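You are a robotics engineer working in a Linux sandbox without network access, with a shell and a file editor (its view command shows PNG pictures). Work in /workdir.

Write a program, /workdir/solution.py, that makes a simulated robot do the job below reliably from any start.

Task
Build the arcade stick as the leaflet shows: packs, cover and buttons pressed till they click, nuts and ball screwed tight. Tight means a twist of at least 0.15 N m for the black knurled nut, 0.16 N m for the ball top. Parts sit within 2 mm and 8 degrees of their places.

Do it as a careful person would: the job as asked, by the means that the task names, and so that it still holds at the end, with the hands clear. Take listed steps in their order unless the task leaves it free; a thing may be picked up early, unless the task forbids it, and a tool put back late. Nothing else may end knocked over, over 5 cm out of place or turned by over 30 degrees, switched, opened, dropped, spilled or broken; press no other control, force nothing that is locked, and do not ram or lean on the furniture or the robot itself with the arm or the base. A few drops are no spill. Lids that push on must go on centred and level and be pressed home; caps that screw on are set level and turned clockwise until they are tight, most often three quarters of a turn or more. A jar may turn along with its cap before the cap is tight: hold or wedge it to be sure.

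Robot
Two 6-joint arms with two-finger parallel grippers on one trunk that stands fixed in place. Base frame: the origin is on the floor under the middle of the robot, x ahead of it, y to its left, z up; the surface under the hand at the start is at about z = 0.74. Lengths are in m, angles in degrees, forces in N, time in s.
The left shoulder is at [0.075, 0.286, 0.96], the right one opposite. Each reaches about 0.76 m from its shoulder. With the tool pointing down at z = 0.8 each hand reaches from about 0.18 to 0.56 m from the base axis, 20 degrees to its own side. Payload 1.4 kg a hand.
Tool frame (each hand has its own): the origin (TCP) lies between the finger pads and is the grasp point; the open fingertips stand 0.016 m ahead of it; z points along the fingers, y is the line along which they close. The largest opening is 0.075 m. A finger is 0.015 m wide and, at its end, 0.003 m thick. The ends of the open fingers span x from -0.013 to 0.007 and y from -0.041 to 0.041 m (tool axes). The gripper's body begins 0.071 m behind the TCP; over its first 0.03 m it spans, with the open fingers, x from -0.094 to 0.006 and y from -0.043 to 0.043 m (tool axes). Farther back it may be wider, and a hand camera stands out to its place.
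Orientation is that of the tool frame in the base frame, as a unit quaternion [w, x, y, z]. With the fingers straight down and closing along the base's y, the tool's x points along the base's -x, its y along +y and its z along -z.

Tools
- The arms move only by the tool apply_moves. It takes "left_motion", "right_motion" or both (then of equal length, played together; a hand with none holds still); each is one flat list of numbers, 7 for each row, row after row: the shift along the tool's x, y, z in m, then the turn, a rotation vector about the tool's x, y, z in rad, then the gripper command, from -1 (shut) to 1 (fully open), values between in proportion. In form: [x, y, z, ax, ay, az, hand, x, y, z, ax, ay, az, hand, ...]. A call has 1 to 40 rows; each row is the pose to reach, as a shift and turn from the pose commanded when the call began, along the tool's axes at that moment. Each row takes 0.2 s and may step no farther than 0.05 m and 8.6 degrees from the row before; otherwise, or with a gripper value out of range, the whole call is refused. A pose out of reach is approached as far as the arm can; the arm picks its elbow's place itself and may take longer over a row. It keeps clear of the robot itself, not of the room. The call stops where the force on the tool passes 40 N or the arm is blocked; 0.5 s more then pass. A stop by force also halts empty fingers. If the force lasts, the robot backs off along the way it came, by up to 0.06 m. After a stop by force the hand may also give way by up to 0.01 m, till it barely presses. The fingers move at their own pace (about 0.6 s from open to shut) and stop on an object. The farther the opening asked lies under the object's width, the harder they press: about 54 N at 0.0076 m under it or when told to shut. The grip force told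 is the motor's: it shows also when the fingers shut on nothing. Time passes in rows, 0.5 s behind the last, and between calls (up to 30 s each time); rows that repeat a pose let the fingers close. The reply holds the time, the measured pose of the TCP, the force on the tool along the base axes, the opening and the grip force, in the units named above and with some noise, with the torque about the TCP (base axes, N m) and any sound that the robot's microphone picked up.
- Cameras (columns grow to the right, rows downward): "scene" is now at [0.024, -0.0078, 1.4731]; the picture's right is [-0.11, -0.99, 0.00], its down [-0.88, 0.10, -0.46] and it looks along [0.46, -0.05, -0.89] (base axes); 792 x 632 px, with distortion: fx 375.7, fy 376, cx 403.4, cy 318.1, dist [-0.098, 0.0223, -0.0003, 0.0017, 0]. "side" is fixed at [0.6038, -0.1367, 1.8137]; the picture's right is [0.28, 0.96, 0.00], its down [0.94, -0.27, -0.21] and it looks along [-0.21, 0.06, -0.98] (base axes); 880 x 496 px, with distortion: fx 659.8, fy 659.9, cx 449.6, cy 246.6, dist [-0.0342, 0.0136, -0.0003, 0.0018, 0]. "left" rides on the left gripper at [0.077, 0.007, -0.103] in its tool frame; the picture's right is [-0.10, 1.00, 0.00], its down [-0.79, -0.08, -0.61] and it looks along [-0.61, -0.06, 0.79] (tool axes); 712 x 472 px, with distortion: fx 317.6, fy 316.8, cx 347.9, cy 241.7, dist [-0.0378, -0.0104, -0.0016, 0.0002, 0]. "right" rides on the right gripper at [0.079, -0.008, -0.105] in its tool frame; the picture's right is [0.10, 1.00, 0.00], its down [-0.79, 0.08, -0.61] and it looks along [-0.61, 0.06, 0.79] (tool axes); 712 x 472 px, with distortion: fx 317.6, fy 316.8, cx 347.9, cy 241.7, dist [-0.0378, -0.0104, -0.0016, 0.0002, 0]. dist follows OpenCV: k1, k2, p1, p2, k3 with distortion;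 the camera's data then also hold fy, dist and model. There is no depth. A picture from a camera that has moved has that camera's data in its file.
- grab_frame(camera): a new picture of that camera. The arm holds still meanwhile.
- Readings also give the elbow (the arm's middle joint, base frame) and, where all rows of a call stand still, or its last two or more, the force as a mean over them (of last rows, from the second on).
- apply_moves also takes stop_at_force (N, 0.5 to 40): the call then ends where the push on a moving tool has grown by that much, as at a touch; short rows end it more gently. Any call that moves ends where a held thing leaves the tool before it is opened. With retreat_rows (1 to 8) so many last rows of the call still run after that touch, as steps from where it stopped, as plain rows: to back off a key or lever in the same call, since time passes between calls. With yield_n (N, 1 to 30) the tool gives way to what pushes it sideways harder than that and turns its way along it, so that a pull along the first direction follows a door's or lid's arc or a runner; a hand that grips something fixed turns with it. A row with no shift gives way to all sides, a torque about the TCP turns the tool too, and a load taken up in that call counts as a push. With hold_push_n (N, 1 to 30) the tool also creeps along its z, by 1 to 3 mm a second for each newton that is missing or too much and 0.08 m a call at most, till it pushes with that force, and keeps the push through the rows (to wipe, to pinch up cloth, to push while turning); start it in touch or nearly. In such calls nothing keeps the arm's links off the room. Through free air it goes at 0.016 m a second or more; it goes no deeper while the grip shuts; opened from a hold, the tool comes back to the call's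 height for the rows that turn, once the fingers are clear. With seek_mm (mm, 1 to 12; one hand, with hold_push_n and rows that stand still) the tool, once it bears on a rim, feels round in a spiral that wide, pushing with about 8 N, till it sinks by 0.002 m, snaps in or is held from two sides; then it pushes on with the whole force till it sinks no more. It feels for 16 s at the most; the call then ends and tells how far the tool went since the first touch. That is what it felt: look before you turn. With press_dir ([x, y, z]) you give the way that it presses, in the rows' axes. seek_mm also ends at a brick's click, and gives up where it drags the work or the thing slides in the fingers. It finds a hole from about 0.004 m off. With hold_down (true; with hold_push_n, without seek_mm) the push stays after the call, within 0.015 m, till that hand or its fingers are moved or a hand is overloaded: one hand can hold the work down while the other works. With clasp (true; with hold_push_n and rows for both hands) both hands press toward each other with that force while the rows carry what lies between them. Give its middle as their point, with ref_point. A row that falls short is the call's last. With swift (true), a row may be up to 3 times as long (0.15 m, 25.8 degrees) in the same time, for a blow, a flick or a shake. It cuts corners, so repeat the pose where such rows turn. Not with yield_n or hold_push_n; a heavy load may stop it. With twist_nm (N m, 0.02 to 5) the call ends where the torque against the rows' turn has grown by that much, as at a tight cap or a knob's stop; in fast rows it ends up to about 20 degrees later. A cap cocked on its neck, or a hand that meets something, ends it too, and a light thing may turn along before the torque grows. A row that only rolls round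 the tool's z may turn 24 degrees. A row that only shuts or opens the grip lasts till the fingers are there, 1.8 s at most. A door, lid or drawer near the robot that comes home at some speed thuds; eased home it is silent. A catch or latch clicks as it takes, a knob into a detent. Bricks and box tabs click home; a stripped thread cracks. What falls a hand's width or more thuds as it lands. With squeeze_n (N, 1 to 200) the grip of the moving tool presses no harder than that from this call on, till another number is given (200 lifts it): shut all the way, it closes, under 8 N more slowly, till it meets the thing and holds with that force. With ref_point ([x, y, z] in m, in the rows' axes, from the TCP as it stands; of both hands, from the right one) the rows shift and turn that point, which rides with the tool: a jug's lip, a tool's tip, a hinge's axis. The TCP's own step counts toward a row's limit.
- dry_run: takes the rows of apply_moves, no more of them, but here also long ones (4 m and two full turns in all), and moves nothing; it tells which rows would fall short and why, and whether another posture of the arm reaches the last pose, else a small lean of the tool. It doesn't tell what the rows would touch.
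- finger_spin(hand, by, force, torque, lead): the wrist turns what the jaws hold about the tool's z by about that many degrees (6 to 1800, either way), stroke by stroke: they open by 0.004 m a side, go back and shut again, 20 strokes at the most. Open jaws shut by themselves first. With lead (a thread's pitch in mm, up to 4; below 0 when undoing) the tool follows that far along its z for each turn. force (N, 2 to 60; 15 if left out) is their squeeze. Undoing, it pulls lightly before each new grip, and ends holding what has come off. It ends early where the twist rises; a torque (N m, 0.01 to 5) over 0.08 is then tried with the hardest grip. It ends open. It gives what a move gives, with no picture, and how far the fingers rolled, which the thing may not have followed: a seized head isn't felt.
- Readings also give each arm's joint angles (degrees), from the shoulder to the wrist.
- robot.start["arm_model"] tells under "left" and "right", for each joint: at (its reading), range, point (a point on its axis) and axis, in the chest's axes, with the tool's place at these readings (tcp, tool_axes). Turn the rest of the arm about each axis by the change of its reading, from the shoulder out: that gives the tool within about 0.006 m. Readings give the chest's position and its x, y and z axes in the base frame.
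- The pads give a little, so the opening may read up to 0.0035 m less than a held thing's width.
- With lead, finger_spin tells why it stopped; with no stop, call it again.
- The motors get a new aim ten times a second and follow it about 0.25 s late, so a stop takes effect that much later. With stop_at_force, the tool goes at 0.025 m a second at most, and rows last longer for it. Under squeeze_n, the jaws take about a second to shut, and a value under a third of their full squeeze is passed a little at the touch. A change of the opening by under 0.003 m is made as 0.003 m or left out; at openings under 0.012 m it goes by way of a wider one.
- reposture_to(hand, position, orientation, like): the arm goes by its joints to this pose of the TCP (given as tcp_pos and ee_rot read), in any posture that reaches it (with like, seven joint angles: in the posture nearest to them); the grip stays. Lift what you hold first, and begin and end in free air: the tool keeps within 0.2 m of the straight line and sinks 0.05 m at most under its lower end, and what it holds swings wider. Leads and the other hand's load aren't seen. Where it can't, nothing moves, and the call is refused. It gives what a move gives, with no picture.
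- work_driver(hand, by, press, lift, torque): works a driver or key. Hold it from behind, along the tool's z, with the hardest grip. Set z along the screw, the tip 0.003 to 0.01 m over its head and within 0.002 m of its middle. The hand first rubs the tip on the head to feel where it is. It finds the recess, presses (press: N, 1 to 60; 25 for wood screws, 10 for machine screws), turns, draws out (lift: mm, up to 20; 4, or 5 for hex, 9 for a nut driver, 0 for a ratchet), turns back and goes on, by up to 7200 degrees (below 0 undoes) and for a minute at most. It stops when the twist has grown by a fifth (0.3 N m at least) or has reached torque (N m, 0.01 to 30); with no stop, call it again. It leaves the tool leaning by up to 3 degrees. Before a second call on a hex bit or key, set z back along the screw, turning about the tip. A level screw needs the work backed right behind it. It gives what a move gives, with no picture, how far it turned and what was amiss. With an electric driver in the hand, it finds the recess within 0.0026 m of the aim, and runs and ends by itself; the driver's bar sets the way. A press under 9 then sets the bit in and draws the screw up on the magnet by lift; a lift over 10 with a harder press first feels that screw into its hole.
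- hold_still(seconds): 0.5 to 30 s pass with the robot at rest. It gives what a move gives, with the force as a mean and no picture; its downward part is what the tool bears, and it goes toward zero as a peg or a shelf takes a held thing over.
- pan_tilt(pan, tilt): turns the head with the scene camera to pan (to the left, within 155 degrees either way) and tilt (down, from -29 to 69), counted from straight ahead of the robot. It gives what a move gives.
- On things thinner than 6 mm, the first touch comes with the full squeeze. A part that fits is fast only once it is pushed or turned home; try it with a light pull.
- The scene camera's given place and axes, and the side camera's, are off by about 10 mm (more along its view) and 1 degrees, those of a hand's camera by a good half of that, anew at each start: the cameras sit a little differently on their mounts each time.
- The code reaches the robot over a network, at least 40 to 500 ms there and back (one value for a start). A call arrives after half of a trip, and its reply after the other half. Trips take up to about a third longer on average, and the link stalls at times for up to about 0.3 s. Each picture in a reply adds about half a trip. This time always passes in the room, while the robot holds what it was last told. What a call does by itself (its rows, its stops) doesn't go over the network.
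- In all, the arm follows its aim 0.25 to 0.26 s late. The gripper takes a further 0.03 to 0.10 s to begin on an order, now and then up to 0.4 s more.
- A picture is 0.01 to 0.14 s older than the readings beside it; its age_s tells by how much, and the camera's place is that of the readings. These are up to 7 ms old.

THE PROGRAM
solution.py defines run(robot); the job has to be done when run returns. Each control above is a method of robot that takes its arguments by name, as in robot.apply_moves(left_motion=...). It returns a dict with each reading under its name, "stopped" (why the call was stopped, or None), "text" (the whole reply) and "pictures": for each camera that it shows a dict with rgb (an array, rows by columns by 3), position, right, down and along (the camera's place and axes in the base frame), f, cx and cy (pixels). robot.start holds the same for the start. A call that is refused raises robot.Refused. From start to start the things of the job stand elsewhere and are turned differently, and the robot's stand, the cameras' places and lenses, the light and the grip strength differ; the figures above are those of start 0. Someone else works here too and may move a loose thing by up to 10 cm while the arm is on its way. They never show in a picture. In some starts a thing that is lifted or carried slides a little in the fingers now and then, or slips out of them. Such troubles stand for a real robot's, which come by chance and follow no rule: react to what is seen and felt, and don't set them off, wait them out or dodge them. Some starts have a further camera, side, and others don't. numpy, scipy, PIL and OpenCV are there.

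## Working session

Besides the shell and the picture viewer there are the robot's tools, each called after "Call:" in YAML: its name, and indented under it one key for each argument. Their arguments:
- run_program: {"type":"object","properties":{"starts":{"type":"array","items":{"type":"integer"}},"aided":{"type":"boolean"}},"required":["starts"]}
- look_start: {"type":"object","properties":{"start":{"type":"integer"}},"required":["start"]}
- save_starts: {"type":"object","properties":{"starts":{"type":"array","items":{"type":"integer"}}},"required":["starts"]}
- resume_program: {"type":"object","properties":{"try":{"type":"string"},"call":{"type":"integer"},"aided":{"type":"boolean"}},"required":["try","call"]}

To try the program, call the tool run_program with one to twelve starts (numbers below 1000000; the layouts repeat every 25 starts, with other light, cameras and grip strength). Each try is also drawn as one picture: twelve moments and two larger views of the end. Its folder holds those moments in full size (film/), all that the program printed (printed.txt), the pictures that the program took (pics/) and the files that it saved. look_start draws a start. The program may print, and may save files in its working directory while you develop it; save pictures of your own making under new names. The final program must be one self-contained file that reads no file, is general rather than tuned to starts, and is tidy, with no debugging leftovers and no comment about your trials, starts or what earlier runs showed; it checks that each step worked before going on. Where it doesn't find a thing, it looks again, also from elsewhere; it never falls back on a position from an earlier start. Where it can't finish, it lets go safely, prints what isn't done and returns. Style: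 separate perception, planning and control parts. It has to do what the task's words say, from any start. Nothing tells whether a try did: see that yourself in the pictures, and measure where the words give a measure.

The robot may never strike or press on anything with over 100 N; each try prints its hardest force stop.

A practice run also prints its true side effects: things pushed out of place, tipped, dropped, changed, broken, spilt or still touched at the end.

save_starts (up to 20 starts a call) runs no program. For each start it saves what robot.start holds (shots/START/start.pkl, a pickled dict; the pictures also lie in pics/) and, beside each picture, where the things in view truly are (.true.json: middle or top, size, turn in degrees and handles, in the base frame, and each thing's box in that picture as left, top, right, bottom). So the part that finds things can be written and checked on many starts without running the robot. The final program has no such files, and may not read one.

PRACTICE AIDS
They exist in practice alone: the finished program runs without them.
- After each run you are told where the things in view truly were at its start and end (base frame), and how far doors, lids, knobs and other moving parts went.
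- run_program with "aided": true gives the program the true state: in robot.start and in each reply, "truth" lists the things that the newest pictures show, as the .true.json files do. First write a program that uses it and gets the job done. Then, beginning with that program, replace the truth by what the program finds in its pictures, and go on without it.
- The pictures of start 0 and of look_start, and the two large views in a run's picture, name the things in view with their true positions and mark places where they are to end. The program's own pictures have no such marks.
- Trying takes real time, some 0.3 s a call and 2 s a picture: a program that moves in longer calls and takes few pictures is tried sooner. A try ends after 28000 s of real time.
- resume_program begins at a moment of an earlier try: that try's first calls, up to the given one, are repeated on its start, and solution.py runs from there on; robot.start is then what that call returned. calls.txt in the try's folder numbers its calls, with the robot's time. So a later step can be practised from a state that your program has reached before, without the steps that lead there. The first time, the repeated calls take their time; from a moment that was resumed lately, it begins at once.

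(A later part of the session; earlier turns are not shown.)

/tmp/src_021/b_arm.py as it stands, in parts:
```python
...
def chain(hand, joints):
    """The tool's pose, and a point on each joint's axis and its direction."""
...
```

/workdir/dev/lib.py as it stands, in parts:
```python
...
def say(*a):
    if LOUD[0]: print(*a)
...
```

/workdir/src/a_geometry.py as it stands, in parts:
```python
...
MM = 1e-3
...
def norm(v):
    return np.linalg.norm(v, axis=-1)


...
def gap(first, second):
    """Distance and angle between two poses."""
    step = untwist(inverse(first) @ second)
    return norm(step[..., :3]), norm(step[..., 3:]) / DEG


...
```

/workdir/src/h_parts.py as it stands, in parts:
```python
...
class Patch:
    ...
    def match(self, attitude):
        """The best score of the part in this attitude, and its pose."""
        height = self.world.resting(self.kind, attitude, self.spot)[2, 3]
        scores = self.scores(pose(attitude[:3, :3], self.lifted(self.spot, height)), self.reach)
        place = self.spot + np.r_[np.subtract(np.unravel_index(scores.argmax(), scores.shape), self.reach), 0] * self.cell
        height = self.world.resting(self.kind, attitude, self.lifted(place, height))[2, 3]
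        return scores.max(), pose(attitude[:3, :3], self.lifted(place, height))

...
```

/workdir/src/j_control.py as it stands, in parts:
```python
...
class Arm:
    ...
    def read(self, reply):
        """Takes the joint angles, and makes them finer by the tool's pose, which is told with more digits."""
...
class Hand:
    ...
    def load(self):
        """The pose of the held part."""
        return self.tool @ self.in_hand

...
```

```bash
cd /workdir; cat src/d_things.py; python3 dev/brief.py 022 | cut -c1-220
```

```text
# ======================================================================================================================
# The hand and the things of the job (dimensions in mm)
# ======================================================================================================================

TABLE_TOP, MAT_TOP, WASHER_STAND_TOP, CASE_TOP, PLATE_TOP = 0.740, 0.748, 0.7567, 0.798, 0.800
FINGERTIP = 16 * MM
FINGER_RIDGE = np.array([[4.95, 2.79, 16.2], [5.09, 7.62, -11.25], [5.6, 22.1, -47.35]]) * MM
FINGER_BACK = np.array([[4.93, 0.06, 15.95], [-5.99, 0.1, 16.0], [-18.61, 0.08, 1.85], [-41.5, 1.57, -24.0]]) * MM


def finger_outline(opening):
    """The edges of the dark fingers that stand out against the room in the hand's own camera."""
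    edges = []
    for side, (line, outward) in itertools.product((1, -1), ((FINGER_RIDGE, Y), (FINGER_BACK, -Y))):
        line = (line + opening / 2 * Y) * [1, side, 1]
        edges.append(edge_samples(line[:-1], line[1:], 2.5 * MM, outward=side * outward, tint=-BRIGHT, sort=MARK))
    return Shape([], edges)


def hand_hulls(opening):
    """Convex pieces that cover the fingers and the gripper's body in the hand's own camera."""
    sections = [[(x, y, z) for x in (front, back) for y in (-0.3, thick)] for front, back, thick, z in
                ((5.3, -6.5, 3.1, 16.5), (5.5, -30, 7.9, -11), (9, -75, 30, -64))]
    fingers = [(np.vstack(sections[i:i + 2]) * MM + opening / 2 * Y) * [1, side, 1] for i in (0, 1) for side in (1, -1)]
    return fingers + [block(110, 130, -85, -58, at=(-43, 0)).corners]


def finger_spheres():
    """Spheres (x, y, z, radius) that fill the finger whose pad lies in the plane y = 0."""
    spheres = []
    for z in (14.6, 11, 6, 0, -7, -15, -25, -37, -50, -62):
        radius = np.interp(z, (-53, -11, 16), (24.7, 7.6, 2.8)) / 2
        front, back = 6 - radius, np.interp(z, (-62, -41, 2, 16), (-82, -57, -19, -6.5)) + radius
        spheres += [(x, radius, z, radius) for x in np.linspace(back, front, int((front - back) / (radius + 2.5)) + 2)]
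    return np.array(spheres) * MM


FINGER_SPHERES = finger_spheres()
BODY_SPHERES = np.array([(x, y, -88, 21) for x in (-79, -56, -33, -10) for y in (-33, -11, 11, 33)]
                        + [(-100, y, -70, 9) for y in (-40, -20, 0, 20, 40)]
                        + [(-44, 0, -125, 44), (-44, 0, -175, 47), (-44, 0, -235, 52), (15, 0, -120, 17),
                           (45, 0, -115, 17), (78, 0, -104, 28)]) * MM


def hand_spheres(opening):
    finger = FINGER_SPHERES + [0, opening / 2, 0, 0]
    return np.vstack([finger, finger * [1, -1, 1, 1], BODY_SPHERES])


LARGE_HOLES = [(-4, -8), (10, -45), (10, -82), (4, -119), (-42, -8), (-28, -45), (-28, -82), (-34, -119)]
SMALL_HOLES = [(62, -45), (62, -82), (62, -119)]
BATTERY_BAY, ENCODER_BAY, COVER_PLACE, LEVER_HOLE = (62, 103), (62, 48), (62, 76.5), (-28, 92)
STUDS = [(14, 92), (-70, 92)]

CASE_HOLES = ([circle(24) * 15 + at for at in LARGE_HOLES] + [circle(24) * 12 + at for at in SMALL_HOLES]
              + [rectangle(21.6, 21.6) + LEVER_HOLE, rectangle(14.5, 24.5) + BATTERY_BAY, rectangle(14.5, 21.5) + ENCODER_BAY])
PLATE_AREA = np.add([[-52, -27], [52, 27]], LEVER_HOLE) * MM
CASE_STRIPE, CASE_RIM = rectangle(2.1, 72) + (-75.8, -57.5), rectangle(95, 150)
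CASE_FACE = Shape([], [*[mark(hole, 0, -BRIGHT, spacing=5) for hole in CASE_HOLES],
                       mark(CASE_STRIPE, 0, -Y, spacing=8), mark(CASE_RIM, 0, BRIGHT, spacing=8)])
CASE_BODY = Shape([block(190, 300, -50, 0)])
CASE_STUDS = Shape([block(5, 5, 0, 12, at) for at in STUDS])
CASE_RAILS = [rectangle(20, 3) + (62, y) for y in (20, 133)]

# The bench, in the frame that the case has at first: the mat's and the table's outlines and what stands on them.
CASE_AREA, MAT_AREA, TABLE_AREA = np.array([[[-95, -150], [95, 150]], [[-176, -370], [124, 370]],
                                            [[-201, -555], [330, 485]]]) * MM
MAT = Shape([block(300, 740, -58, -50, (-26, 0))], tint=-BRIGHT, spacing=10)
TABLE = Shape([block(546, 1300, -100, -58, (72, -165))], spacing=100)
PEGS = Shape([block(6, 6, -50, -41, (-64, y)) for y in (195, 315)])
STAND_FOOT, STAND_PIN, STAND_POSE = Shape([rod(10, -50, -41.5)]), Shape([rod(5.5, -41.5, -37.5)]), shift(-0.064, 0.255)
CARD = Shape([block(12, 86, -50, -4, (120, 325))])
LEAFLET, LEAFLET_POSE = Shape([block(60, 424, -10, 305, (25, 0))], spacing=100), shift(0.135, 0, -0.05) @ turn(Y, 33)
LEAFLET_SIDES = Shape([], [edge_samples(level(rectangle(0, 212)[1:3], 5), level(rectangle(0, 212)[1:3], 90), 6 * MM,
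                                        outward=[Y, -Y], tint=BRIGHT, sort=MARK)])
CHEST = Shape([block(320, 860, 800, 856), block(120, 120, 856, 1500)], spacing=100)
SHOULDER, PARKED_ARM = Shape([rod(58, -100, 70)], spacing=100), Shape([rod(75, -80, 300)], spacing=100)
WHOLE_HAND = Shape([block(205, 125, -320, -60, (4, 0)), block(85, 95, -60, 16, (-32, 0))], spacing=100)


ANY_LEAN = np.arange(0, 360, 7.5)
CORNER_FIRST = np.add.outer([0, 90, 180, 270], np.arange(22.5, 68, 3.75)).ravel()


def pinch(bite, leans):
    """Poses of the tool whose fingertips pass the origin by `bite` mm, turned from pointing up by `leans`."""
    return turn(Y, leans) @ shift(0.3 * bite * MM, 0, bite * MM - FINGERTIP)


def pinches(height, bite, width, closings=np.eye(4), cost=0.0, leans=ANY_LEAN):
    """Grasps that shut on a point of a part's axis."""
    frames = shift(z=height * MM) @ products(closings, pinch(bite, leans))
    return [(frame, width * MM, cost) for frame in frames]


class Kind:
    """A sort of part: its shape, how it may be grasped, the spins that leave it as it was, and how it can rest."""

    def __init__(self, name, colour, shape, grasps, spins, rests, label=None, flips=np.eye(4)):
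        self.name, self.colour, self.label, self.shape, self.rests = name, colour, label, shape, rests
        self.shape_over_case = shape.untinted() if colour in ("white", "black") else shape
        self.period, self.is_round = 360 / spins, spins > 2
        self.spins = products(flips, turn(Z, np.arange(spins) * self.period))
        frames, widths, costs = map(np.array, zip(*grasps))
        free = np.ones(len(frames), bool)
        for width in np.unique(widths):
            spheres, chosen = hand_spheres(width + 2 * MM), widths == width
            free[chosen] = (shape.distance(carry(frames[chosen], spheres[:, :3])) - spheres[:, 3]).min(1) > 0
        self.grasps, self.widths, self.costs = frames[free], widths[free], costs[free]

    def turn_between(self, first, second):
        return gap(first @ self.spins, second)[1].min()


UPRIGHT, ON_END, ON_SIDE, UPSIDE_DOWN = np.eye(4), turn(Y, 90), turn(X, 90), turn(X, 180)
BOTH_WAYS, CROSSWISE, FLATWISE = turn(Z, [0, 180]), turn(Z, [90, 270]), turn(X, [90, 270])
TINTS = {name: np.array(tint) / 2 for name, tint in dict(
    red=(1, -0.6, -0.4), orange=(0.8, 0, -0.8), yellow=(0.45, 0.45, -0.9), green=(-0.7, 1, -0.3),
    blue=(-0.8, 0, 0.8), purple=(0.25, -0.9, 0.65), white=2 * BRIGHT).items()}


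def button(colour, hole):
    pieces = [lathe((hole - 1.5, -14.5), (hole - 0.35, -12.6), (hole - 0.35, 6.5)), rod(hole + 1.45, 6.5, 9.6),
              lathe((hole - 2.7, 9.6), (hole - 2.7, 12.6), (0.7 * hole - 2, 13.9), (2, 14.5))]
    grasps = pinches(8, 4, 2 * hole + 3) + pinches(8, 7, 2 * hole + 3, cost=-0.3)
    return Kind(f"{colour} button", colour, Shape(pieces, tint=TINTS[colour]), grasps, 24, [UPRIGHT, turn(Y, 85), UPSIDE_DOWN])


def pack(name, length, colour, stripe):
    shape = Shape([block(length - 0.3, 27.5, -9, 8.8)], [mark(rectangle(4, 11) + (length / 2 - 6.2, 0), 8.8, TINTS[stripe])],
                  TINTS[colour])
    grasps = (pinches(5, 3, 28, BOTH_WAYS) + pinches(5, 3, length, CROSSWISE, 0.5) + pinches(0, 4, 28, BOTH_WAYS, 0.5)
              + pinches(0, 4, length, CROSSWISE, 1) + pinches(0, 4, 18, FLATWISE, 1)
              + pinches(7.5, 1.5, length, CROSSWISE, 1, CORNER_FIRST))
    return Kind(name, colour, shape, grasps, 1, [UPRIGHT, ON_SIDE, inverse(ON_SIDE), UPSIDE_DOWN], stripe)


def bore(radius, z, facing=1):
    return mark(circle(16) * radius, z, -BRIGHT, facing)


BALL_RADIUS = 17.5
BATTERY = pack("battery pack", 48, "blue", "red")
ENCODER = pack("encoder", 42, "purple", "white")
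COVER = Kind("bay cover", "black", Shape([block(120.6, 41.8, -7, 6.9)], spacing=4),
             [grasp for x in (0, -22, 22, -44, 44) for grasp in pinches(2, 4, 42, shift(x * MM), (x / 40) ** 2)], 2, [UPRIGHT])
LEVER = Kind("lever unit", "grey",
             Shape([block(40, 40, -34.5, -8), block(104, 54, -8, -6), rod(4.55, -6, 25.3), rod(2.6, 25.3, 34.3)],
                   [mark(circle(12) * 3 + (x, 0), -6, -BRIGHT) for x in (-42, 42)], spacing=4),
             pinches(15, 9, 9, turn(Z, np.arange(0, 180, 15))), 2, [UPRIGHT])
NUT = Kind("knurled nut", "black",
           Shape([rod(6, -7, -3), lathe((10.2, -3), (10.9, -2), (10.9, 6), (10.2, 7))], [bore(2.5, 7), bore(2.5, -7, -1)], -BRIGHT),
           pinches(2, 5, 22) + pinches(2, 3, 22, cost=0.5) + pinches(3, 1.5, 22, cost=1.5, leans=CORNER_FIRST)
           + pinches(-0.5, 1.5, 22, cost=2.5, leans=CORNER_FIRST) + pinches(0, 2.5, 14, FLATWISE, 2, (0, 7.5)),
           24, [UPRIGHT, ON_END, turn(Y, 42), UPSIDE_DOWN])
SLEEVE = Kind("shaft sleeve", "white", Shape([rod(6.85, -14.5, 14.5)], [bore(4.8, 14.5), bore(4.8, -14.5, -1)]),
              pinches(5, 7, 14) + pinches(0, 4, 14, cost=0.5) + pinches(0, 1.5, 14, cost=1, leans=CORNER_FIRST)
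              + pinches(0, 2, 29, FLATWISE, 2, (0, 7.5)),
              24, [UPRIGHT, ON_END], flips=turn(X, [0, 180]))
WASHER = Kind("dust washer", "black", Shape([rod(19, -1, 1)], [mark(circle(16) * 7.5, 1, 0 * BRIGHT)]),
              pinches(0, 3.5, 38) + pinches(0, -0.3, 38, cost=3), 24, [UPRIGHT])
BALL = Kind("ball top", "red", Shape([ball(BALL_RADIUS, -17.1)], tint=TINTS["red"]),
            pinches(0, 8, 35) + pinches(0, 4, 35, cost=1.5) + pinches(0, 8, 35, turn(X, [-40, -20, 20, 40]), 0.7), 24, [UPRIGHT, ON_END])
BUTTONS = {colour: button(colour, 15) for colour in ("red", "yellow", "green", "blue")}
BUTTONS.update({colour: button(colour, 12) for colour in ("white", "orange")})
SEARCH_ORDER = [(BALL, BUTTONS["red"]), (BATTERY, BUTTONS["blue"]), (ENCODER,), (BUTTONS["green"],), (BUTTONS["yellow"],),
                (BUTTONS["orange"],), (COVER,), (BUTTONS["white"],), (LEVER,), (NUT, WASHER), (SLEEVE,)]
LOOKALIKES = [(BALL, BUTTONS["red"]), (BATTERY, BUTTONS["blue"]), (NUT, WASHER), (SLEEVE, BUTTONS["white"])]


@dataclass
class Snap:
    """A part that is pushed home till it clicks: while it is held, or afterwards with the fingertips."""
    force: float
    while_held: bool = False


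@dataclass
class Thread:
    """A part that is screwed on by about `length` degrees, till it withstands `twist` (N m), a good way above tight.

    The fingers take it at `height` on its axis with `bite` (mm). Under `squeeze` they slip before the thread strips.
    """
    length: float
    twist: float
    height: float
    bite: float
    width: float
    squeeze: float


class Step:
    """One part's place on the case, and heights above that place in mm: coming down, the part meets its counterpart at
    `entry` and is safely in below `caught`; the hand aims as low as `lowest`, and lets go at `let_go`. The part may
    arrive tipped up by one of `tilts`."""

    def __init__(self, kind, at, z, entry, caught, lowest, let_go, fastening=None, yaw=0, tilts=(0,)):
        self.kind, self.fastening, self.tilts = kind, fastening, tilts
        self.seat = shift(at[0] * MM, at[1] * MM, z * MM) @ turn(Z, yaw)
        self.entry, self.caught, self.lowest, self.let_go = entry * MM, caught * MM, lowest * MM, let_go * MM

    def stages(self):
        """The heights through which the part is lowered, with a check at each."""
        top = self.entry + 4 * MM
        return np.linspace(top, self.lowest, int((top - self.lowest) / (11.5 * MM)) + 2)

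    def arrivals(self):
        """The poses in which the part may be let go, tipped about its near lower edge."""
        hinge = carry(self.seat, self.kind.shape.corners).min(0)
        return shift(z=self.let_go) @ about(hinge, turn(Y, np.negative(self.tilts))) @ self.seat


LEAFLET_STEPS = [
    Step(BATTERY, BATTERY_BAY, 1, 8, 12, 2, 0, Snap(12, while_held=True), yaw=90),
    Step(ENCODER, ENCODER_BAY, 1, 8, 12, 2, 0, Snap(12, while_held=True), yaw=90),
    Step(COVER, COVER_PLACE, 7, 10, 4.5, -2, 1, Snap(26), yaw=90, tilts=(0, 5, 10, 15)),
    Step(LEVER, LEVER_HOLE, 8, 27, 3.5, -3, 0),
    *[Step(NUT, at, 10, 9, 13, 2, 5, Thread(2200, 0.26, 2, 4, 22, 200)) for at in STUDS],
    Step(SLEEVE, LEVER_HOLE, 17, 40, 23, 10, 10),
    Step(WASHER, LEVER_HOLE, 4, 29, 20, 7, 7),
    Step(BALL, LEVER_HOLE, 51, 9, 13, 2, 6, Thread(2200, 0.25, 2, 9, 35, 25)),
    *[Step(BUTTONS[colour], at, -6.5, 21, 14, 10, 10, Snap(14)) for colour, at in zip(
        "white orange white red yellow green blue green blue red yellow".split(), SMALL_HOLES + LARGE_HOLES)]]


386  |0@48 |1@92 |2@128 |3@178 |4@225 |5@412 |6@641 |7@682 |8@721 |9@972 |10@1026 |11@1075 |12@1122 |13@1175 |14@1233 |15@1292 |16@1337 |17@1400 |18@1451 |19@1494 END@1546s
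387  |0@46 H |1@123 |2@158 |3@207 |4@244 |5@489 |6@681 |7@734 |8@773 |9@980 |10@1054 |11@1100 |12@1172 |13@1229 |14@1270 |15@1320 |16@1363 W |17@1427 |18@1480 |19@1527 END@1647s
388  |0@48 |1@86 |2@154 |3@204 |4@247 |5@424 |6@588 |7@634 |8@670 |9@870 |10@922 |11@1012 |12@1060 |13@1110 |14@1154 |15@1235 |16@1276 |17@1318 |18@1368 |19@1408 END@1457s
389  |0@52 |1@154 |2@196 |3@256 |4@301 |5@656 |6@827 |7@889 |8@937 I I |9@1409 |10@1456 I |11@1567 |12@1617 |13@1665 |14@1713 |15@1762 |16@1810 |17@1860 |18@1917 |19@1965 END@2017s
390  |0@56 |1@108 |2@147 |3@200 |4@241 |5@435 |6@635 |7@678 |8@720 |9@994 |10@1048 |11@1127 |12@1178 |13@1228 |14@1277 |15@1328 |16@1393 |17@1440 |18@1494 |19@1558 END@1609s
391  |0@51 |1@92 |2@128 |3@179 |4@222 |5@388 |6@549 |7@587 |8@623 |9@814 |10@860 |11@921 |12@964 |13@1005 |14@1050 |15@1096 |16@1139 |17@1190 |18@1236 |19@1276 END@1324s
392  |0@48 |1@89 |2@143 |3@197 H |4@271 |5@439 |6@604 |7@652 |8@691 |9@891 |10@937 |11@990 |12@1043 |13@1091 |14@1139 |15@1187 |16@1270 |17@1310 I |18@1521 |19@1570 END@1618s
393  |0@46 |1@90 |2@123 |3@168 |4@203 |5@375 |6@537 |7@590 |8@624 |9@796 |10@840 |11@885 |12@941 |13@990 |14@1084 |15@1129 |16@1169 |17@1214 |18@1314 |19@1356 END@1407s
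394  |0@52 |1@135 |2@171 |3@224 |4@267 |5@442 |6@621 |7@679 |8@719 |9@914 |10@1005 |11@1058 |12@1102 |13@1147 |14@1199 |15@1241 |16@1286 |17@1329 |18@1379 |19@1433 END@1483s
395  |0@56 |1@135 |2@174 |3@227 |4@277 |5@487 |6@666 |7@712 |8@754 |9@954 |10@1007 |11@1055 |12@1184 |13@1246 |14@1303 |15@1349 |16@1396 |17@1453 |18@1508 |19@1562 END@1615s
396  |0@52 M |1@192 |2@274 |3@326 |4@371 |5@584 |6@763 |7@825 |8@868 I |9@1214 |10@1266 |11@1312 |12@1361 |13@1410 |14@1458 |15@1505 |16@1558 |17@1602 |18@1652 |19@1756 END@1810s
397  |0@48 |1@91 |2@127 |3@178 |4@219 |5@405 |6@587 |7@632 |8@671 |9@861 |10@914 |11@962 |12@1013 |13@1057 |14@1106 |15@1152 |16@1193 |17@1235 |18@1281 |19@1322 END@1383s
```

View /workdir/runs/022_start387/film.png

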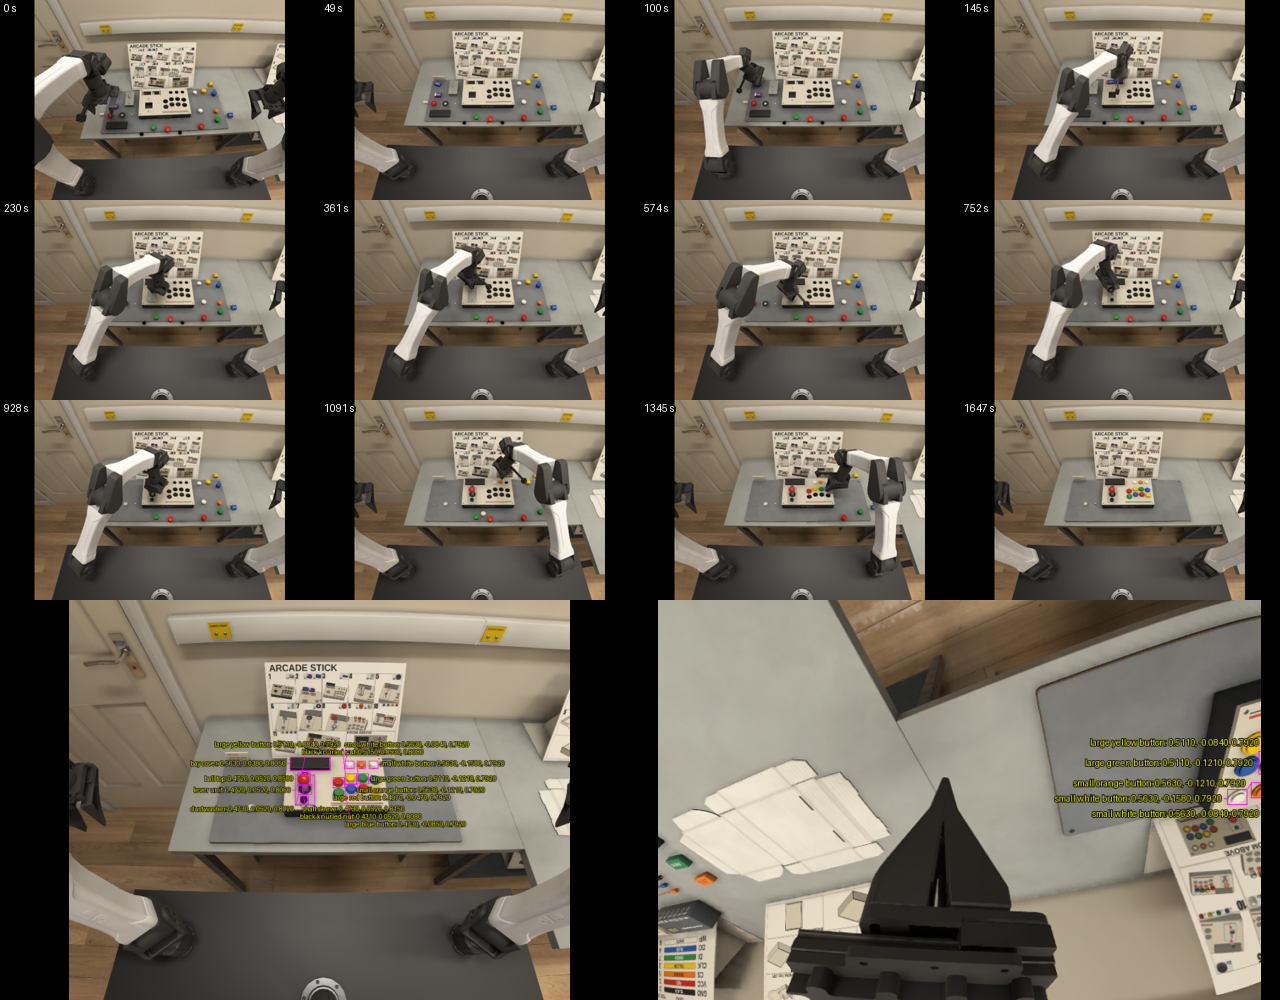

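```bash
cd /workdir; cat dev/g.sh; bash dev/g.sh 022_start389 8 70 | cut -c1-200
```

```text
# usage: g.sh RUN_START STEP [LINES]
awk -v a="===== $2 " '/=====/{f=index($0,a)>0} f' /workdir/runs/$1*/say.txt | cut -c1-160 | sed 's/stopped in row \([0-9]*\).*left the tool.*/HELD LEFT \1/; s/identify \(.*\) -> \1/id \1/; s/  */ /g; s/^\([0-9]*\) [0-9]*s/\1/' | head -${3:-60}
470 ===== 8 ball top cpu 41
472 id ball top views 1 rivals 0 score 1.69 tilt 1 slant 24 [ 0.16 -2.13 -0.49] [386.99 72.72 764.72]
472 bore False -0.00 shown 999 turned 0 tilt 3 [ 0.19 0.17 -0.55]
474 id ball top views 2 rivals 0 score 1.62 tilt 1 slant 33 [1.55 1.8 0.24] [388.54 74.52 764.96]
474 bore False 0.03 shown 1002 turned 0 tilt 3 [-0.01 0. 0.04]
475 take ball top right cost 1.2 lean 19 width 0.035 rough False
478 id ball top views 3 rivals 0 score 1.59 tilt 3 slant 41 [-0.56 0.09 0.04] [387.98 74.6 765. ]
478 bore False 0.15 shown 1000 turned 0 tilt 3 [-0.35 0.14 0.43]
479 at grasp [ 0.49 2.27 0.13 0.34 -0.32 0.21]
480 gripped 0.033 50.4 0.035
482 held ball top evidence 0.41 0.43 0.60 support 0.44 35 [-1.3 0.09 3.04 0.01 0. 0.01]
485 bore True 1.63 shown 1000 turned 1 tilt 76 [-2.48 1.57 2.06]
486 hover cost 1.0 lean 21
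489 held ball top evidence 0.52 0.66 0.63 support 0.70 32 [ 0.46 -0.03 -1.23 0.01 0. 0. ]
490 lowered to 2.0 [-1.81 2.14 7.37 0.04 -0.35 0.26] [-0.4, -1.1, 0.7]
492 pull 7.288312984785716 [-1.0, -0.5, -0.1]
493 hover cost 1.0 lean 21
496 held ball top evidence 0.67 0.67 0.67 support 0.71 32 [-0.12 0.02 0.11 0. 0. 0.01]
497 lowered to 2.0 [-0.25 0.89 7.89 0.33 0.03 -0.04] [6.1, 3.4, 4.1]
499 pull 10.465817400130861 [-5.2, -4.2, -2.0]
500 hover cost 1.0 lean 21
503 held ball top evidence 0.67 0.68 0.66 support 0.72 32 [ 0.21 -0.02 -0.19 0.02 0. 0. ]
504 lowered to 2.0 [ 3.52 3.3 9.53 0.89 -0.97 0.04] [3.9, 2.2, 1.8]
506 pull 10.818678011724646 [-1.5, -1.1, -0.4]
507 MISHAP the ball top did not go in 
509 ===== 8 ball top cpu 43
509 set down [384.94 6.95 774.6 ] cost 7.6 lean 21 tilt 0
518 id ball top views 1 rivals 0 score 1.57 tilt 2 slant 31 [ 1.57 -1.93 0.26] [393.54 1.92 764.75]
518 bore False -0.00 shown 997 turned 0 tilt 0 [ 0.43 -0.29 -0.93]
520 id ball top views 2 rivals 0 score 1.57 tilt 0 slant 34 [-0.47 0.12 0.01] [393.07 2.04 764.77]
520 bore False -0.00 shown 1002 turned 0 tilt 0 [-0.48 1.22 -1.58]
520 take ball top right cost 1.3 lean 22 width 0.035 rough False
523 id ball top views 3 rivals 0 score 1.55 tilt 0 slant 45 [-0.01 0.25 -0.13] [393.06 2.29 764.64]
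523 bore False 0.12 shown 1001 turned 0 tilt 0 [ 0.63 -0.4 -0.79]
524 at grasp [-0.09 1.2 -0.6 0.07 -0.22 0.11]
525 gripped 0.0325 50.5 0.035
527 held ball top evidence 0.32 0.39 0.57 support 0.60 34 [-2.16 0.12 5.19 -0.01 0. 0. ]
530 bore True 1.78 shown 1000 turned 2 tilt 78 [-3.22 0.68 3.45]
531 hover cost 0.7 lean 24
534 held ball top evidence 0.37 0.54 0.42 support 0.56 35 [ 0.98 -0.11 -2.23 -0. 0. -0. ]
535 lowered to 2.0 [-1.39 1.97 6.1 0.05 -0.37 0.11] [0.7, 1.0, 1.1]
537 pull 8.10498155761108 [-5.1, -3.7, -1.7]
538 hover cost 0.8 lean 24
541 held ball top evidence 0.65 0.68 0.66 support 0.72 35 [ 0.44 -0.01 -0.67 0. 0. 0. ]
542 lowered to 2.0 [-0.92 0.93 6.5 0.25 -0.05 0.06] [1.6, 0.9, 3.9]
544 pull 10.725259425333865 [-4.6, -3.8, -2.6]
545 hover cost 0.8 lean 24
548 held ball top evidence 0.66 0.66 0.65 support 0.70 35 [ 0.16 -0. -0.17 -0. -0. -0. ]
549 lowered to 2.0 [-1.16 -0.11 6.43 -0.14 0.03 0.05] [-5.8, -3.3, 1.3]
551 pull 9.219425235485689 [-5.9, -4.8, -1.2]
552 MISHAP the ball top did not go in 
554 ===== 8 ball top cpu 47
554 set down [385.86 9.02 774.04] cost 7.7 lean 24 tilt 0
564 case [ 536.74 -103.59 788.85] support 0.67
566 identify ball top -> red button views 1 rivals 0 score 1.92 tilt 21 slant 23 [ 1.58 1.29 -0.8 ] [ 346.45 -282.56 756.3 ]
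566 id green button views 1 rivals 0 score 1.73 tilt 0 slant 36 [-2.58 0.27 0.43] [ 382.01 -194.45 762.93]
568 id red button views 2 rivals 0 score 1.86 tilt 20 slant 34 [-1.06 0.01 2.22] [ 345.39 -282.55 758.52]
570 identify red button -> ball top views 1 rivals 0 score 1.55 tilt 2 slant 24 [-1.43 -1.25 2.27] [392.95 1.03 764.77]
570 bore False -0.00 shown 999 turned 0 tilt 2 [-1.33 1.02 -2.9 ]
573 id ball top views 2 rivals 0 score 1.63 tilt 2 slant 31 [-0.25 0.49 -0.18] [392.7 1.52 764.59]
573 bore False 0.02 shown 1000 turned 0 tilt 2 [-0.1 0.12 0.22]
574 take ball top right cost 1.2 lean 21 width 0.035 rough False
577 id ball top views 3 rivals 0 score 1.60 tilt 2 slant 42 [ 0.55 -0.94 -0.22] [393.26 0.58 764.36]
577 bore False -0.00 shown 999 turned 0 tilt 2 [-1.08 2.75 -2.51]
578 at grasp [-0.28 2.96 -0.02 0.27 -0.16 0.25]
580 at grasp [-0.65 0.8 -0.48 0.02 0.08 0.19]
581 gripped 0.0325 50.7 0.035
583 held ball top evidence 0.43 0.58 0.56 support 0.61 32 [-0.14 -0.08 0.98 -0. 0. 0. ]
586 bore True 1.87 shown 1002 turned 4 tilt 77 [-3.12 -0.51 -0.31]
587 hover cost 1.1 lean 21
```

```bash
cd /workdir; bash dev/g.sh 022_start396 8 50 | cut -c1-200; grep -h " pull " runs/022*/say.txt | cut -c1-80 | awk '{printf "%s %s %s %s %s | ", $4,$5,$6,$7,$8} END {print ""}'
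```

```text
385 ===== 8 ball top cpu 61
387 id ball top views 1 rivals 0 score 1.62 tilt 1 slant 25 [1.47 1.74 0.05] [363.52 135.27 765.07]
387 bore False 0.13 shown 1000 turned 0 tilt 2 [ 0.01 -0.08 -0.15]
390 id ball top views 2 rivals 0 score 1.62 tilt 1 slant 37 [-0.46 -2.68 -0.64] [363.06 132.59 764.43]
390 bore False -0.00 shown 1000 turned 0 tilt 2 [-0.1 0.94 -1.11]
391 take ball top left cost 0.4 lean 14 width 0.035 rough False
394 id ball top views 3 rivals 0 score 1.61 tilt 2 slant 39 [ 0.02 1.91 -0.31] [363.08 134.5 764.12]
394 bore False 0.03 shown 1002 turned 0 tilt 2 [0.34 0.5 0.73]
395 at grasp [ 0.36 -1.17 -0.01 -0.05 -0.04 -0.18]
396 gripped 0.0329 49.7 0.035
398 held ball top evidence 0.52 0.61 0.60 support 0.65 31 [-0.67 0.11 0.37 0. -0. 0.01]
401 bore True 1.69 shown 998 turned 1 tilt 65 [-0.95 0.56 0.71]
402 hover cost 0.2 lean 14
405 held ball top evidence 0.37 0.35 0.30 support 0.36 31 [ 0.03 0.01 0.02 -0. -0. -0. ]
406 lowered to 2.0 [-1.85 -1.27 6.53 0.25 0.05 -0.25] [2.0, -1.2, 2.2]
409 pull 10.386308492349228 [-0.2, -0.3, -1.4]
410 hover cost 0.2 lean 14
413 held ball top evidence 0.50 0.52 0.60 support 0.54 31 [-1.25 0.05 2.6 -0.01 -0. -0.01]
414 lowered to 2.0 [-1.03 -0.11 5.58 0.06 -0.13 -0.15] [1.8, -1.2, 2.5]
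417 pull 7.923266644092708 [-1.7, 1.0, -1.9]
418 hover cost 0.2 lean 14
421 held ball top evidence 0.51 0.52 0.47 support 0.54 31 [ 0.05 0.03 0.21 0. -0. 0. ]
422 lowered to 2.0 [-0.38 -1.42 4.85 0.16 0.16 -0.37] [3.3, -1.8, 2.9]
425 pull 14.007137074935615 [6.0, -3.2, -0.3]
426 MISHAP the ball top did not go in 
428 ===== 8 ball top cpu 64
428 set down [349.12 75.01 776.4 ] cost 6.6 lean 14 tilt 0
437 id ball top views 1 rivals 0 score 1.57 tilt 1 slant 24 [0.56 1.55 1.84] [345.35 70.72 765.08]
437 bore False 0.04 shown 1000 turned 0 tilt 0 [-0.55 -0.78 -1.57]
440 id ball top views 2 rivals 0 score 1.73 tilt 0 slant 29 [-0.61 -0.47 -1.02] [344.75 70.25 764.06]
440 bore False -0.00 shown 996 turned 0 tilt 0 [ 0.1 0.21 -0.42]
441 take ball top left cost 0.5 lean 15 width 0.035 rough False
444 id ball top views 3 rivals 0 score 1.65 tilt 0 slant 40 [0.12 1.07 0.41] [344.87 71.33 764.47]
444 bore False -0.00 shown 999 turned 0 tilt 0 [ 0.14 0.22 -0.32]
445 at grasp [ 1.14 -0.53 -0.08 0.1 -0.18 -0.12]
446 gripped 0.0327 49.5 0.035
448 held ball top evidence 0.55 0.75 0.75 support 0.81 31 [ 0.77 0.22 -0.11 -0.01 -0. 0.02]
451 bore True 1.74 shown 998 turned 2 tilt 77 [ 0.07 -2.01 0.35]
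452 hover cost 0.3 lean 15
455 held ball top evidence 0.42 0.44 0.38 support 0.42 30 [-0.05 0.02 -0.01 -0. -0. 0. ]
456 lowered to 2.0 [-0.96 -1.08 6.05 -0.05 0.18 -0.21] [4.1, -1.4, 4.7]
458 pull 0.7630926100029578 [-8.8, 3.6, -7.6]
461 screw left sweep 170.0 lean 8
465 at grasp [ 2.65 0.23 0.39 -0.24 -0.42 0.06]
467 at grasp [-0.41 0.23 0.35 0.07 -0.06 -0.04]
470 stroke 170.0 True lag [ 0.33 -0.72 0.1 0.76 -0.4 -0.25] [0.04, -0.06, 0.07] [1.1, 0.3, -0.1] 0.0334 [ 0.37 -0.27 1.06] [0.09 0.85 0.9 ]
473 stroke 170.0 True lag [ 0.33 -1.24 0.41 0.82 -0.76 -0.49] [0.06, -0.01, 0.03] [6.1, -3.2, 0.8] 0.0333 [-0.77 0.35 -1.85] [ 0.6 0.84 -1.88]
476 stroke 170.0 True lag [ 0.33 -1.43 1.28 -0.14 -0.83 -0.67] [-0.19, -0.46, 0.1] [-0.8, 0.1, 0.0] 0.0329 [-1.02 0.7 0.72] [0.23 1.29 0.51]
479 stroke 170.0 True lag [ 0.26 -1.4 0.61 0.37 -1.2 -0.25] [-0.09, -0.38, 0.03] [-1.3, 1.2, 0.3] 0.0334 [-0.84 -0.07 -1.58] [ 0.13 2.01 -2.05]
482 stroke 170.0 True lag [ 0.38 -0.85 -0.3 1.38 -0.94 -0.6 ] [0.11, 0.25, 0.08] [7.3, -2.9, -0.1] 0.0333 [-1.08 -0.46 -2.38] [ 0.97 1.76 -1.74]
1.2884967773330036 [-0.9, 0.5, -6.7]  | 1.889518376053334 [4.2, -0.6, -10.2]  | 1.5190717629269823 [2.5, -0.2, -10.5]  | 10.462910960879368 [-4.3, -0.1, 0.3]  | 18.121172540427445 [0.2, 0.3, -2.4]  | 2.0827090568590334 [-0.6, -2.0, -6.8]  | 1.942452162998154 [2.7, 0.0, -6.0]  | 0.8086758659721083 [-6.6, 3.8, -8.3]  | 1.110160295235918 [0.6, 0.2, -9.5]  | 0.9655847435822151 [-2.9, -7.0, -6.4]  | 1.6770417039205787 [-1.6, 0.3, -9.3]  | 1.6514120961184098 [-3.0, -4.0, -7.2]  | 2.7772559055004864 [3.0, 1.7, -5.8]  | 7.288312984785716 [-1.0, -0.5, -0.1]  | 10.465817400130861 [-5.2, -4.2, -2.0]  | 10.818678011724646 [-1.5, -1.1, -0.4]  | 8.10498155761108 [-5.1, -3.7, -1.7]  | 10.725259425333865 [-4.6, -3.8, -2.6]  | 9.219425235485689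 [-5.9, -4.8, -1.2]  | 2.5860051926734906 [-1.5, -1.9, -6.2]  | 1.5757648270522395 [0.2, 1.3, -9.2]  | 1.5181973474159838 [1.3, -0.2, -10.5]  | 2.1020876113825304 [-0.1, -1.5, -6.4]  | 1.915181876127492 [2.2, -0.7, -6.8]  | 2.192053519745829 [1.6, 0.1, -11.2]  | 1.4300198538391706 [-1.2, 2.6, -9.5]  | 1.2598193503062793 [-4.9, -4.1, -9.1]  | 2.174864846092528 [-1.5, -2.0, -7.3]  | 1.105188309231231 [-4.5, 3.6, -8.6]  | 1.3377482426354392 [0.6, -0.6, -10.6]  | 0.9762639930892547 [1.7, -0.6, -12.3]  | 1.0495583434427802 [-0.6, 0.2, -10.9]  | 2.0996320742824315 [-5.4, 1.9, -7.6]  | 2.3553006827444767 [2.3, -1.2, -6.4]  | 1.086326365425383 [-6.7, 4.3, -11.1]  | 0.7390405921338106 [-6.0, 0.3, -6.9]  | 0.8580018843254988 [-1.0, -0.3, -8.1]  | 0.8916850840310353 [-0.7, 1.2, -9.8]  | 1.8100232159247165 [-0.8, 0.4, -8.8]  | 1.213331404772977 [1.2, -0.6, -8.3]  | 10.386308492349228 [-0.2, -0.3, -1.4]  | 7.923266644092708 [-1.7, 1.0, -1.9]  | 14.007137074935615 [6.0, -3.2, -0.3]  | 0.7630926100029578 [-8.8, 3.6, -7.6]  | 1.3985391768537303 [-8.9, 3.7, -6.7]  | 1.9487658123398255 [-0.2, -1.6, -6.0]  | 1.4176403052011954 [-1.4, 0.1, -6.3]  | 
```

```bash
cd /workdir; cat /tmp/t2.py; cat dev/lib.py | head -90; grep -n "def first_stroke" -A22 src/i_planning.py
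```

```text
exec(open('dev/lib.py').read())
import glob,re
for d in sorted(glob.glob('runs/021_*')):
    try: L=pickle.load(open(d+'/log.pkl','rb'))
    except Exception as e: continue
    S=open(d+'/say.txt').read().splitlines(); plays={l['call']:l for l in L if l['tag']=='play'}; out=[]
    for i,s in enumerate(S):
        m=re.match(r'(\d+) \d+s pull (\S+)',s)
        if m:
            c=int(m[1]); low=[x for x in S[:i] if ' lowered ' in x][-1]; c0=int(low.split()[0]); w=plays.get(c0+1)
            if w is None: continue
            t=chain(w['hand'],w['aims'][:,:6])[0]; sw=gap(t[:-1],t[1:])[1].sum(); z=float(low.split('[')[1].split()[2])
            out.append('%3.0f/e%.0f/z%.0f:%s'%(sw,w['aims'][:,2].min(),z,'%.1f'%float(m[2]) if float(m[2])>2.5 else 'ok'))
    print(d[5:],' '.join(out))
import glob,pickle,time,sys,json
for f in sorted(glob.glob('/workdir/src/[a-h]_*.py')): exec(compile(open(f).read(),f,'exec'))
NOTES=[]
def note(tag,**kw): NOTES.append(dict(tag=tag,**kw))
PU=np.array([MM]*3+[DEG]*3); LOUD=[0]
def say(*a):
    if LOUD[0]: print(*a)
np.set_printoptions(precision=2,suppress=True,linewidth=190)
def quaternion_pose(place,w): return pose(Rotation.from_quat(np.roll(w,-1)).as_matrix(),place)
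def overlay(pic,items,centre=None,half=60,sc=4,free=None):
    c=pic.project(place_of(items[0][1]) if centre is None else centre); x0,y0=np.round(c).astype(int)-half
    im=(255*(pic.rgb/255.)**.7).astype(np.uint8)
    if free is not None: im=np.where(free[...,None]>0,im,im//2+np.uint8([0,0,60]))
    im=cv2.warpAffine(im[...,::-1].copy(),np.array([[sc,0,-x0*sc],[0,sc,-y0*sc]],float),(int(2*half*sc),)*2,flags=cv2.INTER_CUBIC)
    for sh,fr in items:
        e,_,px,ac=pic.edge_lines(sh,fr)
        for u,k in zip(px,e['sort']): cv2.circle(im,tuple(np.round((u-[x0,y0])*sc).astype(int).tolist()),1,(255,0,255) if k==MARK else (255,255,0),-1)
    return im
def montage(ims,cols,out='v/a.png',labels=None):
    h=max(i.shape[0] for i in ims); w=max(i.shape[1] for i in ims); M=np.zeros(((len(ims)+cols-1)//cols*h,cols*w,3),np.uint8)
    for k,im in enumerate(ims):
        if labels: im=cv2.putText(im.copy(),str(labels[k]),(3,14),0,0.45,(0,255,255),1)
        M[k//cols*h:k//cols*h+im.shape[0],k%cols*w:k%cols*w+im.shape[1]]=im
    cv2.imwrite(out,M)
class Run:
    def __init__(s,d):
        s.d=d if '/' in d else glob.glob('/workdir/runs/'+d+'*')[0]; s.L=pickle.load(open(s.d+'/log.pkl','rb'))
        s.files=sorted((f for f in glob.glob(s.d+'/pics/*.png') if not f.split('/')[-1].startswith('000')),key=lambda f:int(f.split('/')[-1].split('_')[0]))
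        s.looks=[l for l in s.L if l['tag'] in('look','extra')]; s.truths={l['call']:l['truth'] for l in s.L if l['tag']=='truth'}; hf=[f for f in s.files if 'scene' not in f and 'side' not in f]
        for l,f in zip(s.looks,hf): l['file']=f
        s.looks=[l for l in s.looks if l['tag']=='look']; s.by={l['call']:l for l in s.looks}; s.scenes=[f for f in s.files if 'scene' in f]
    def raw(s,f):
        j=json.load(open(f[:-4]+'.json')); j['rgb']=cv2.imread(f)[...,::-1]; return Picture(j)
    def pic(s,call):
        l=s.by[min(s.by,key=lambda c:abs(c-call))]; p=s.raw(l['file']); p.camera=l['camera']; p.tool=l['tool']; p.call=p.number=l['call']; p.hand=l['hand']
        p.free=p.without([carry(p.tool,x) for x in hand_hulls(l['opening'])],3); return p
    def fit(s,call): return [l for l in s.L if l['tag']=='fit' and l['call']==call][-1]
KINDS={k.name:k for k in (BATTERY,ENCODER,COVER,LEVER,NUT,SLEEVE,WASHER,BALL,*BUTTONS.values())}
TR=pickle.load(open('/workdir/dev/truth.pkl','rb'))
NAMES={'lever':LEVER,'sleeve':SLEEVE,'washer':WASHER,'battery':BATTERY,'encoder':ENCODER,'cover':COVER,'nut':NUT,'ball':BALL,**{c+' button':k for c,k in BUTTONS.items()}}
def kind_of(n): return [k for s,k in NAMES.items() if s in n][0]
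DATA=sorted(glob.glob('/workdir/runs/01[124]_start*'))
def dataset(d):
    r=Run(d); r.s=int(d.split('start')[-1])%25; r.W=W=World(); C=[l for l in r.L if l["tag"]=="case"][0]["case"]; W.set_bench(C); T=TR[r.s]
    w=[t for t in T if 'washer' in t['name']][0]['centre']; M=W.case@inverse(shift(w[0]+.066,w[1]-.255,CASE_TOP))
    r.truth=[(kind_of(t['name']),carry(M,np.array(t['centre'])),t) for t in T]
    r.scene=p=r.raw(r.scenes[0]); g=search_case(p,p.free,W.case,.04,[0]); f=fit_pose(CASE_FACE,[(p,p.free)],g,belief(15,1),reaches=(3,2,2)); p.camera=W.case@inverse(f.frame)@p.camera; r.leaflet=find_leaflet(p,C); W.leaflet=r.leaflet
    return r
def to_mine(r):
    W=[l for l in r.L if l['tag']=='case'][0]['case']; s=int(r.d.split('start')[-1])%25; w=[t for t in TR[s] if 'washer' in t['name']][0]['centre']
    return W@inverse(shift(w[0]+.066,w[1]-.255,CASE_TOP))
MOVED={'350':283,'354':594,'355':214,'356':163}
260:    def first_stroke(self, part, frame, in_hand, opening):
261-        """The poses through which a part that is at `frame` can be turned clockwise in the grasp that brought it."""
262-        tools = frame @ turn(Z, -np.arange(0, 220, STROKE_STEP)) @ inverse(in_hand)
263-        usable = np.isfinite(self.turning_costs(tools, opening, part)) & self.is_bent(tools)
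264-        return tools[:max(2, np.argmin(np.r_[usable, False]))]
265-
266-    def best_stroke(self, part, thread):
267-        """The poses of a clockwise sweep of the fingers round a mounted part, where there is most room for it."""
268-        best, point = Choice(self.hand, None, np.inf), place_of(part.frame) + thread.height * MM * Z
269-        for lean in (0, 7.5, -7.5, 15, -15, 22.5, -22.5, 30, -30, 37.5):
270-            tools = pose(place=point) @ turn(Z, -np.arange(0, 720, STROKE_STEP)) @ pinch(thread.bite, 180 - lean)
271-            costs = self.turning_costs(tools, thread.width * MM + 2 * STROKE_GAP, part) + self.reach_costs(moved(tools, 0.025 * Z))
272-            for usable, risk in ((np.isfinite(costs) & self.is_bent(tools), 0), (np.isfinite(costs), 6)):
273-                edges = np.flatnonzero(np.diff(np.r_[False, usable, False])).reshape(-1, 2)
274-                for start, end in edges[np.diff(edges)[:, 0] > 5]:
275-                    cost = 1000 / (STROKE_STEP * (end - start - 1)) + costs[start:end].mean() / 2 + abs(lean) / 15 + risk
276-                    spare = max(0, int(end - start - LONGEST_STROKE / STROKE_STEP) // 2)
277-                    best = min(best, Choice(self.hand, tools[start + spare:end - spare], cost), key=cost_of)
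278-        return best
279-
280-
281-class Route:
282-    """How a part gets to its seat: at once, or by being set down on the mat and taken again in another grasp."""
```

```bash
cd /workdir; cat > /tmp/t12.py <<'EOF'
exec(open('dev/lib.py').read())
import glob,re
for d in sorted(glob.glob('runs/018_*')+glob.glob('runs/02[12]_*')):
    try: L=pickle.load(open(d+'/log.pkl','rb'))
    except Exception as e: continue
    S=open(d+'/say.txt').read().splitlines(); plays={l['call']:l for l in L if l['tag']=='play'}; out=[]; step=None
    for i,s in enumerate(S):
        if '=====' in s: step=int(s.split()[3])
        m=re.match(r'(\d+) \d+s pull (\S+) \[(.*)\]',s)
        if m and step==8:
            c=int(m[1]); low=[x for x in S[:i] if ' lowered ' in x][-1]; c0=int(low.split()[0]); w=plays.get(c0+1)
            if w is None: continue
            t=chain(w['hand'],w['aims'][:,:6])[0]; sw=gap(t[:-1],t[1:])[1].sum(); v=np.array(low.split('[')[1].split(']')[0].split(),float)
            t0=chain(w['hand'],plays[c0]['joints'])[0]; t1=chain(w['hand'],w['joints'])[0]
            out.append('%s %3.0f/xy%.1f/z%.1f/dz%.1f:%s f%.0f'%(w['hand'][0],sw,norm(v[:2]),v[2],(t1[2,3]-t0[2,3])/MM,'%.1f'%float(m[2]),float(m[3].split(',')[2])))
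    print(d[5:8],d[-3:],' | '.join(out))
EOF
python3 /tmp/t12.py
```

```text
018 362 l 120/xy3.1/z7.3/dz-2.3:0.5 f-9
018 363 l 167/xy0.5/z5.8/dz-7.5:1.9 f-10
018 364 r  85/xy3.2/z6.4/dz-16.6:4.7 f0 | r 100/xy2.1/z6.1/dz16.8:7.9 f1 | r  70/xy1.2/z5.8/dz12.7:10.8 f-1 | r  70/xy0.7/z5.1/dz8.2:-9.9 f-9
018 365 l  65/xy1.3/z5.0/dz-0.8:1.6 f-8
018 366 l  60/xy0.5/z4.7/dz2.0:1.4 f-8
018 367 l 126/xy2.7/z3.0/dz0.2:0.3 f-10
018 368 l 195/xy1.0/z6.6/dz2.2:1.2 f-11
018 369 l  70/xy1.8/z5.8/dz0.6:1.4 f-9
018 370 l  66/xy1.4/z4.6/dz-0.4:0.8 f-10
018 371 l 110/xy1.9/z6.0/dz-0.6:1.2 f-8
018 372 l  86/xy2.0/z5.6/dz-0.7:0.8 f-8
018 373 l  81/xy1.2/z5.3/dz2.1:1.1 f-8
021 374 l 145/xy2.0/z5.5/dz-0.1:1.4 f-12
021 375 l  56/xy3.0/z6.3/dz3.1:1.5 f-6
021 376 l 196/xy0.9/z6.2/dz2.4:1.2 f-11
021 377 l  56/xy1.5/z6.4/dz-9.6:0.8 f-9Traceback (most recent call last):
  File "/tmp/t12.py", line 8, in <module>
    if '=====' in s: step=int(s.split()[3])
                          ~~~^^^^^^^^^^^^^^
ValueError: invalid literal for int() with base 10: '_carry(s,step);'
```

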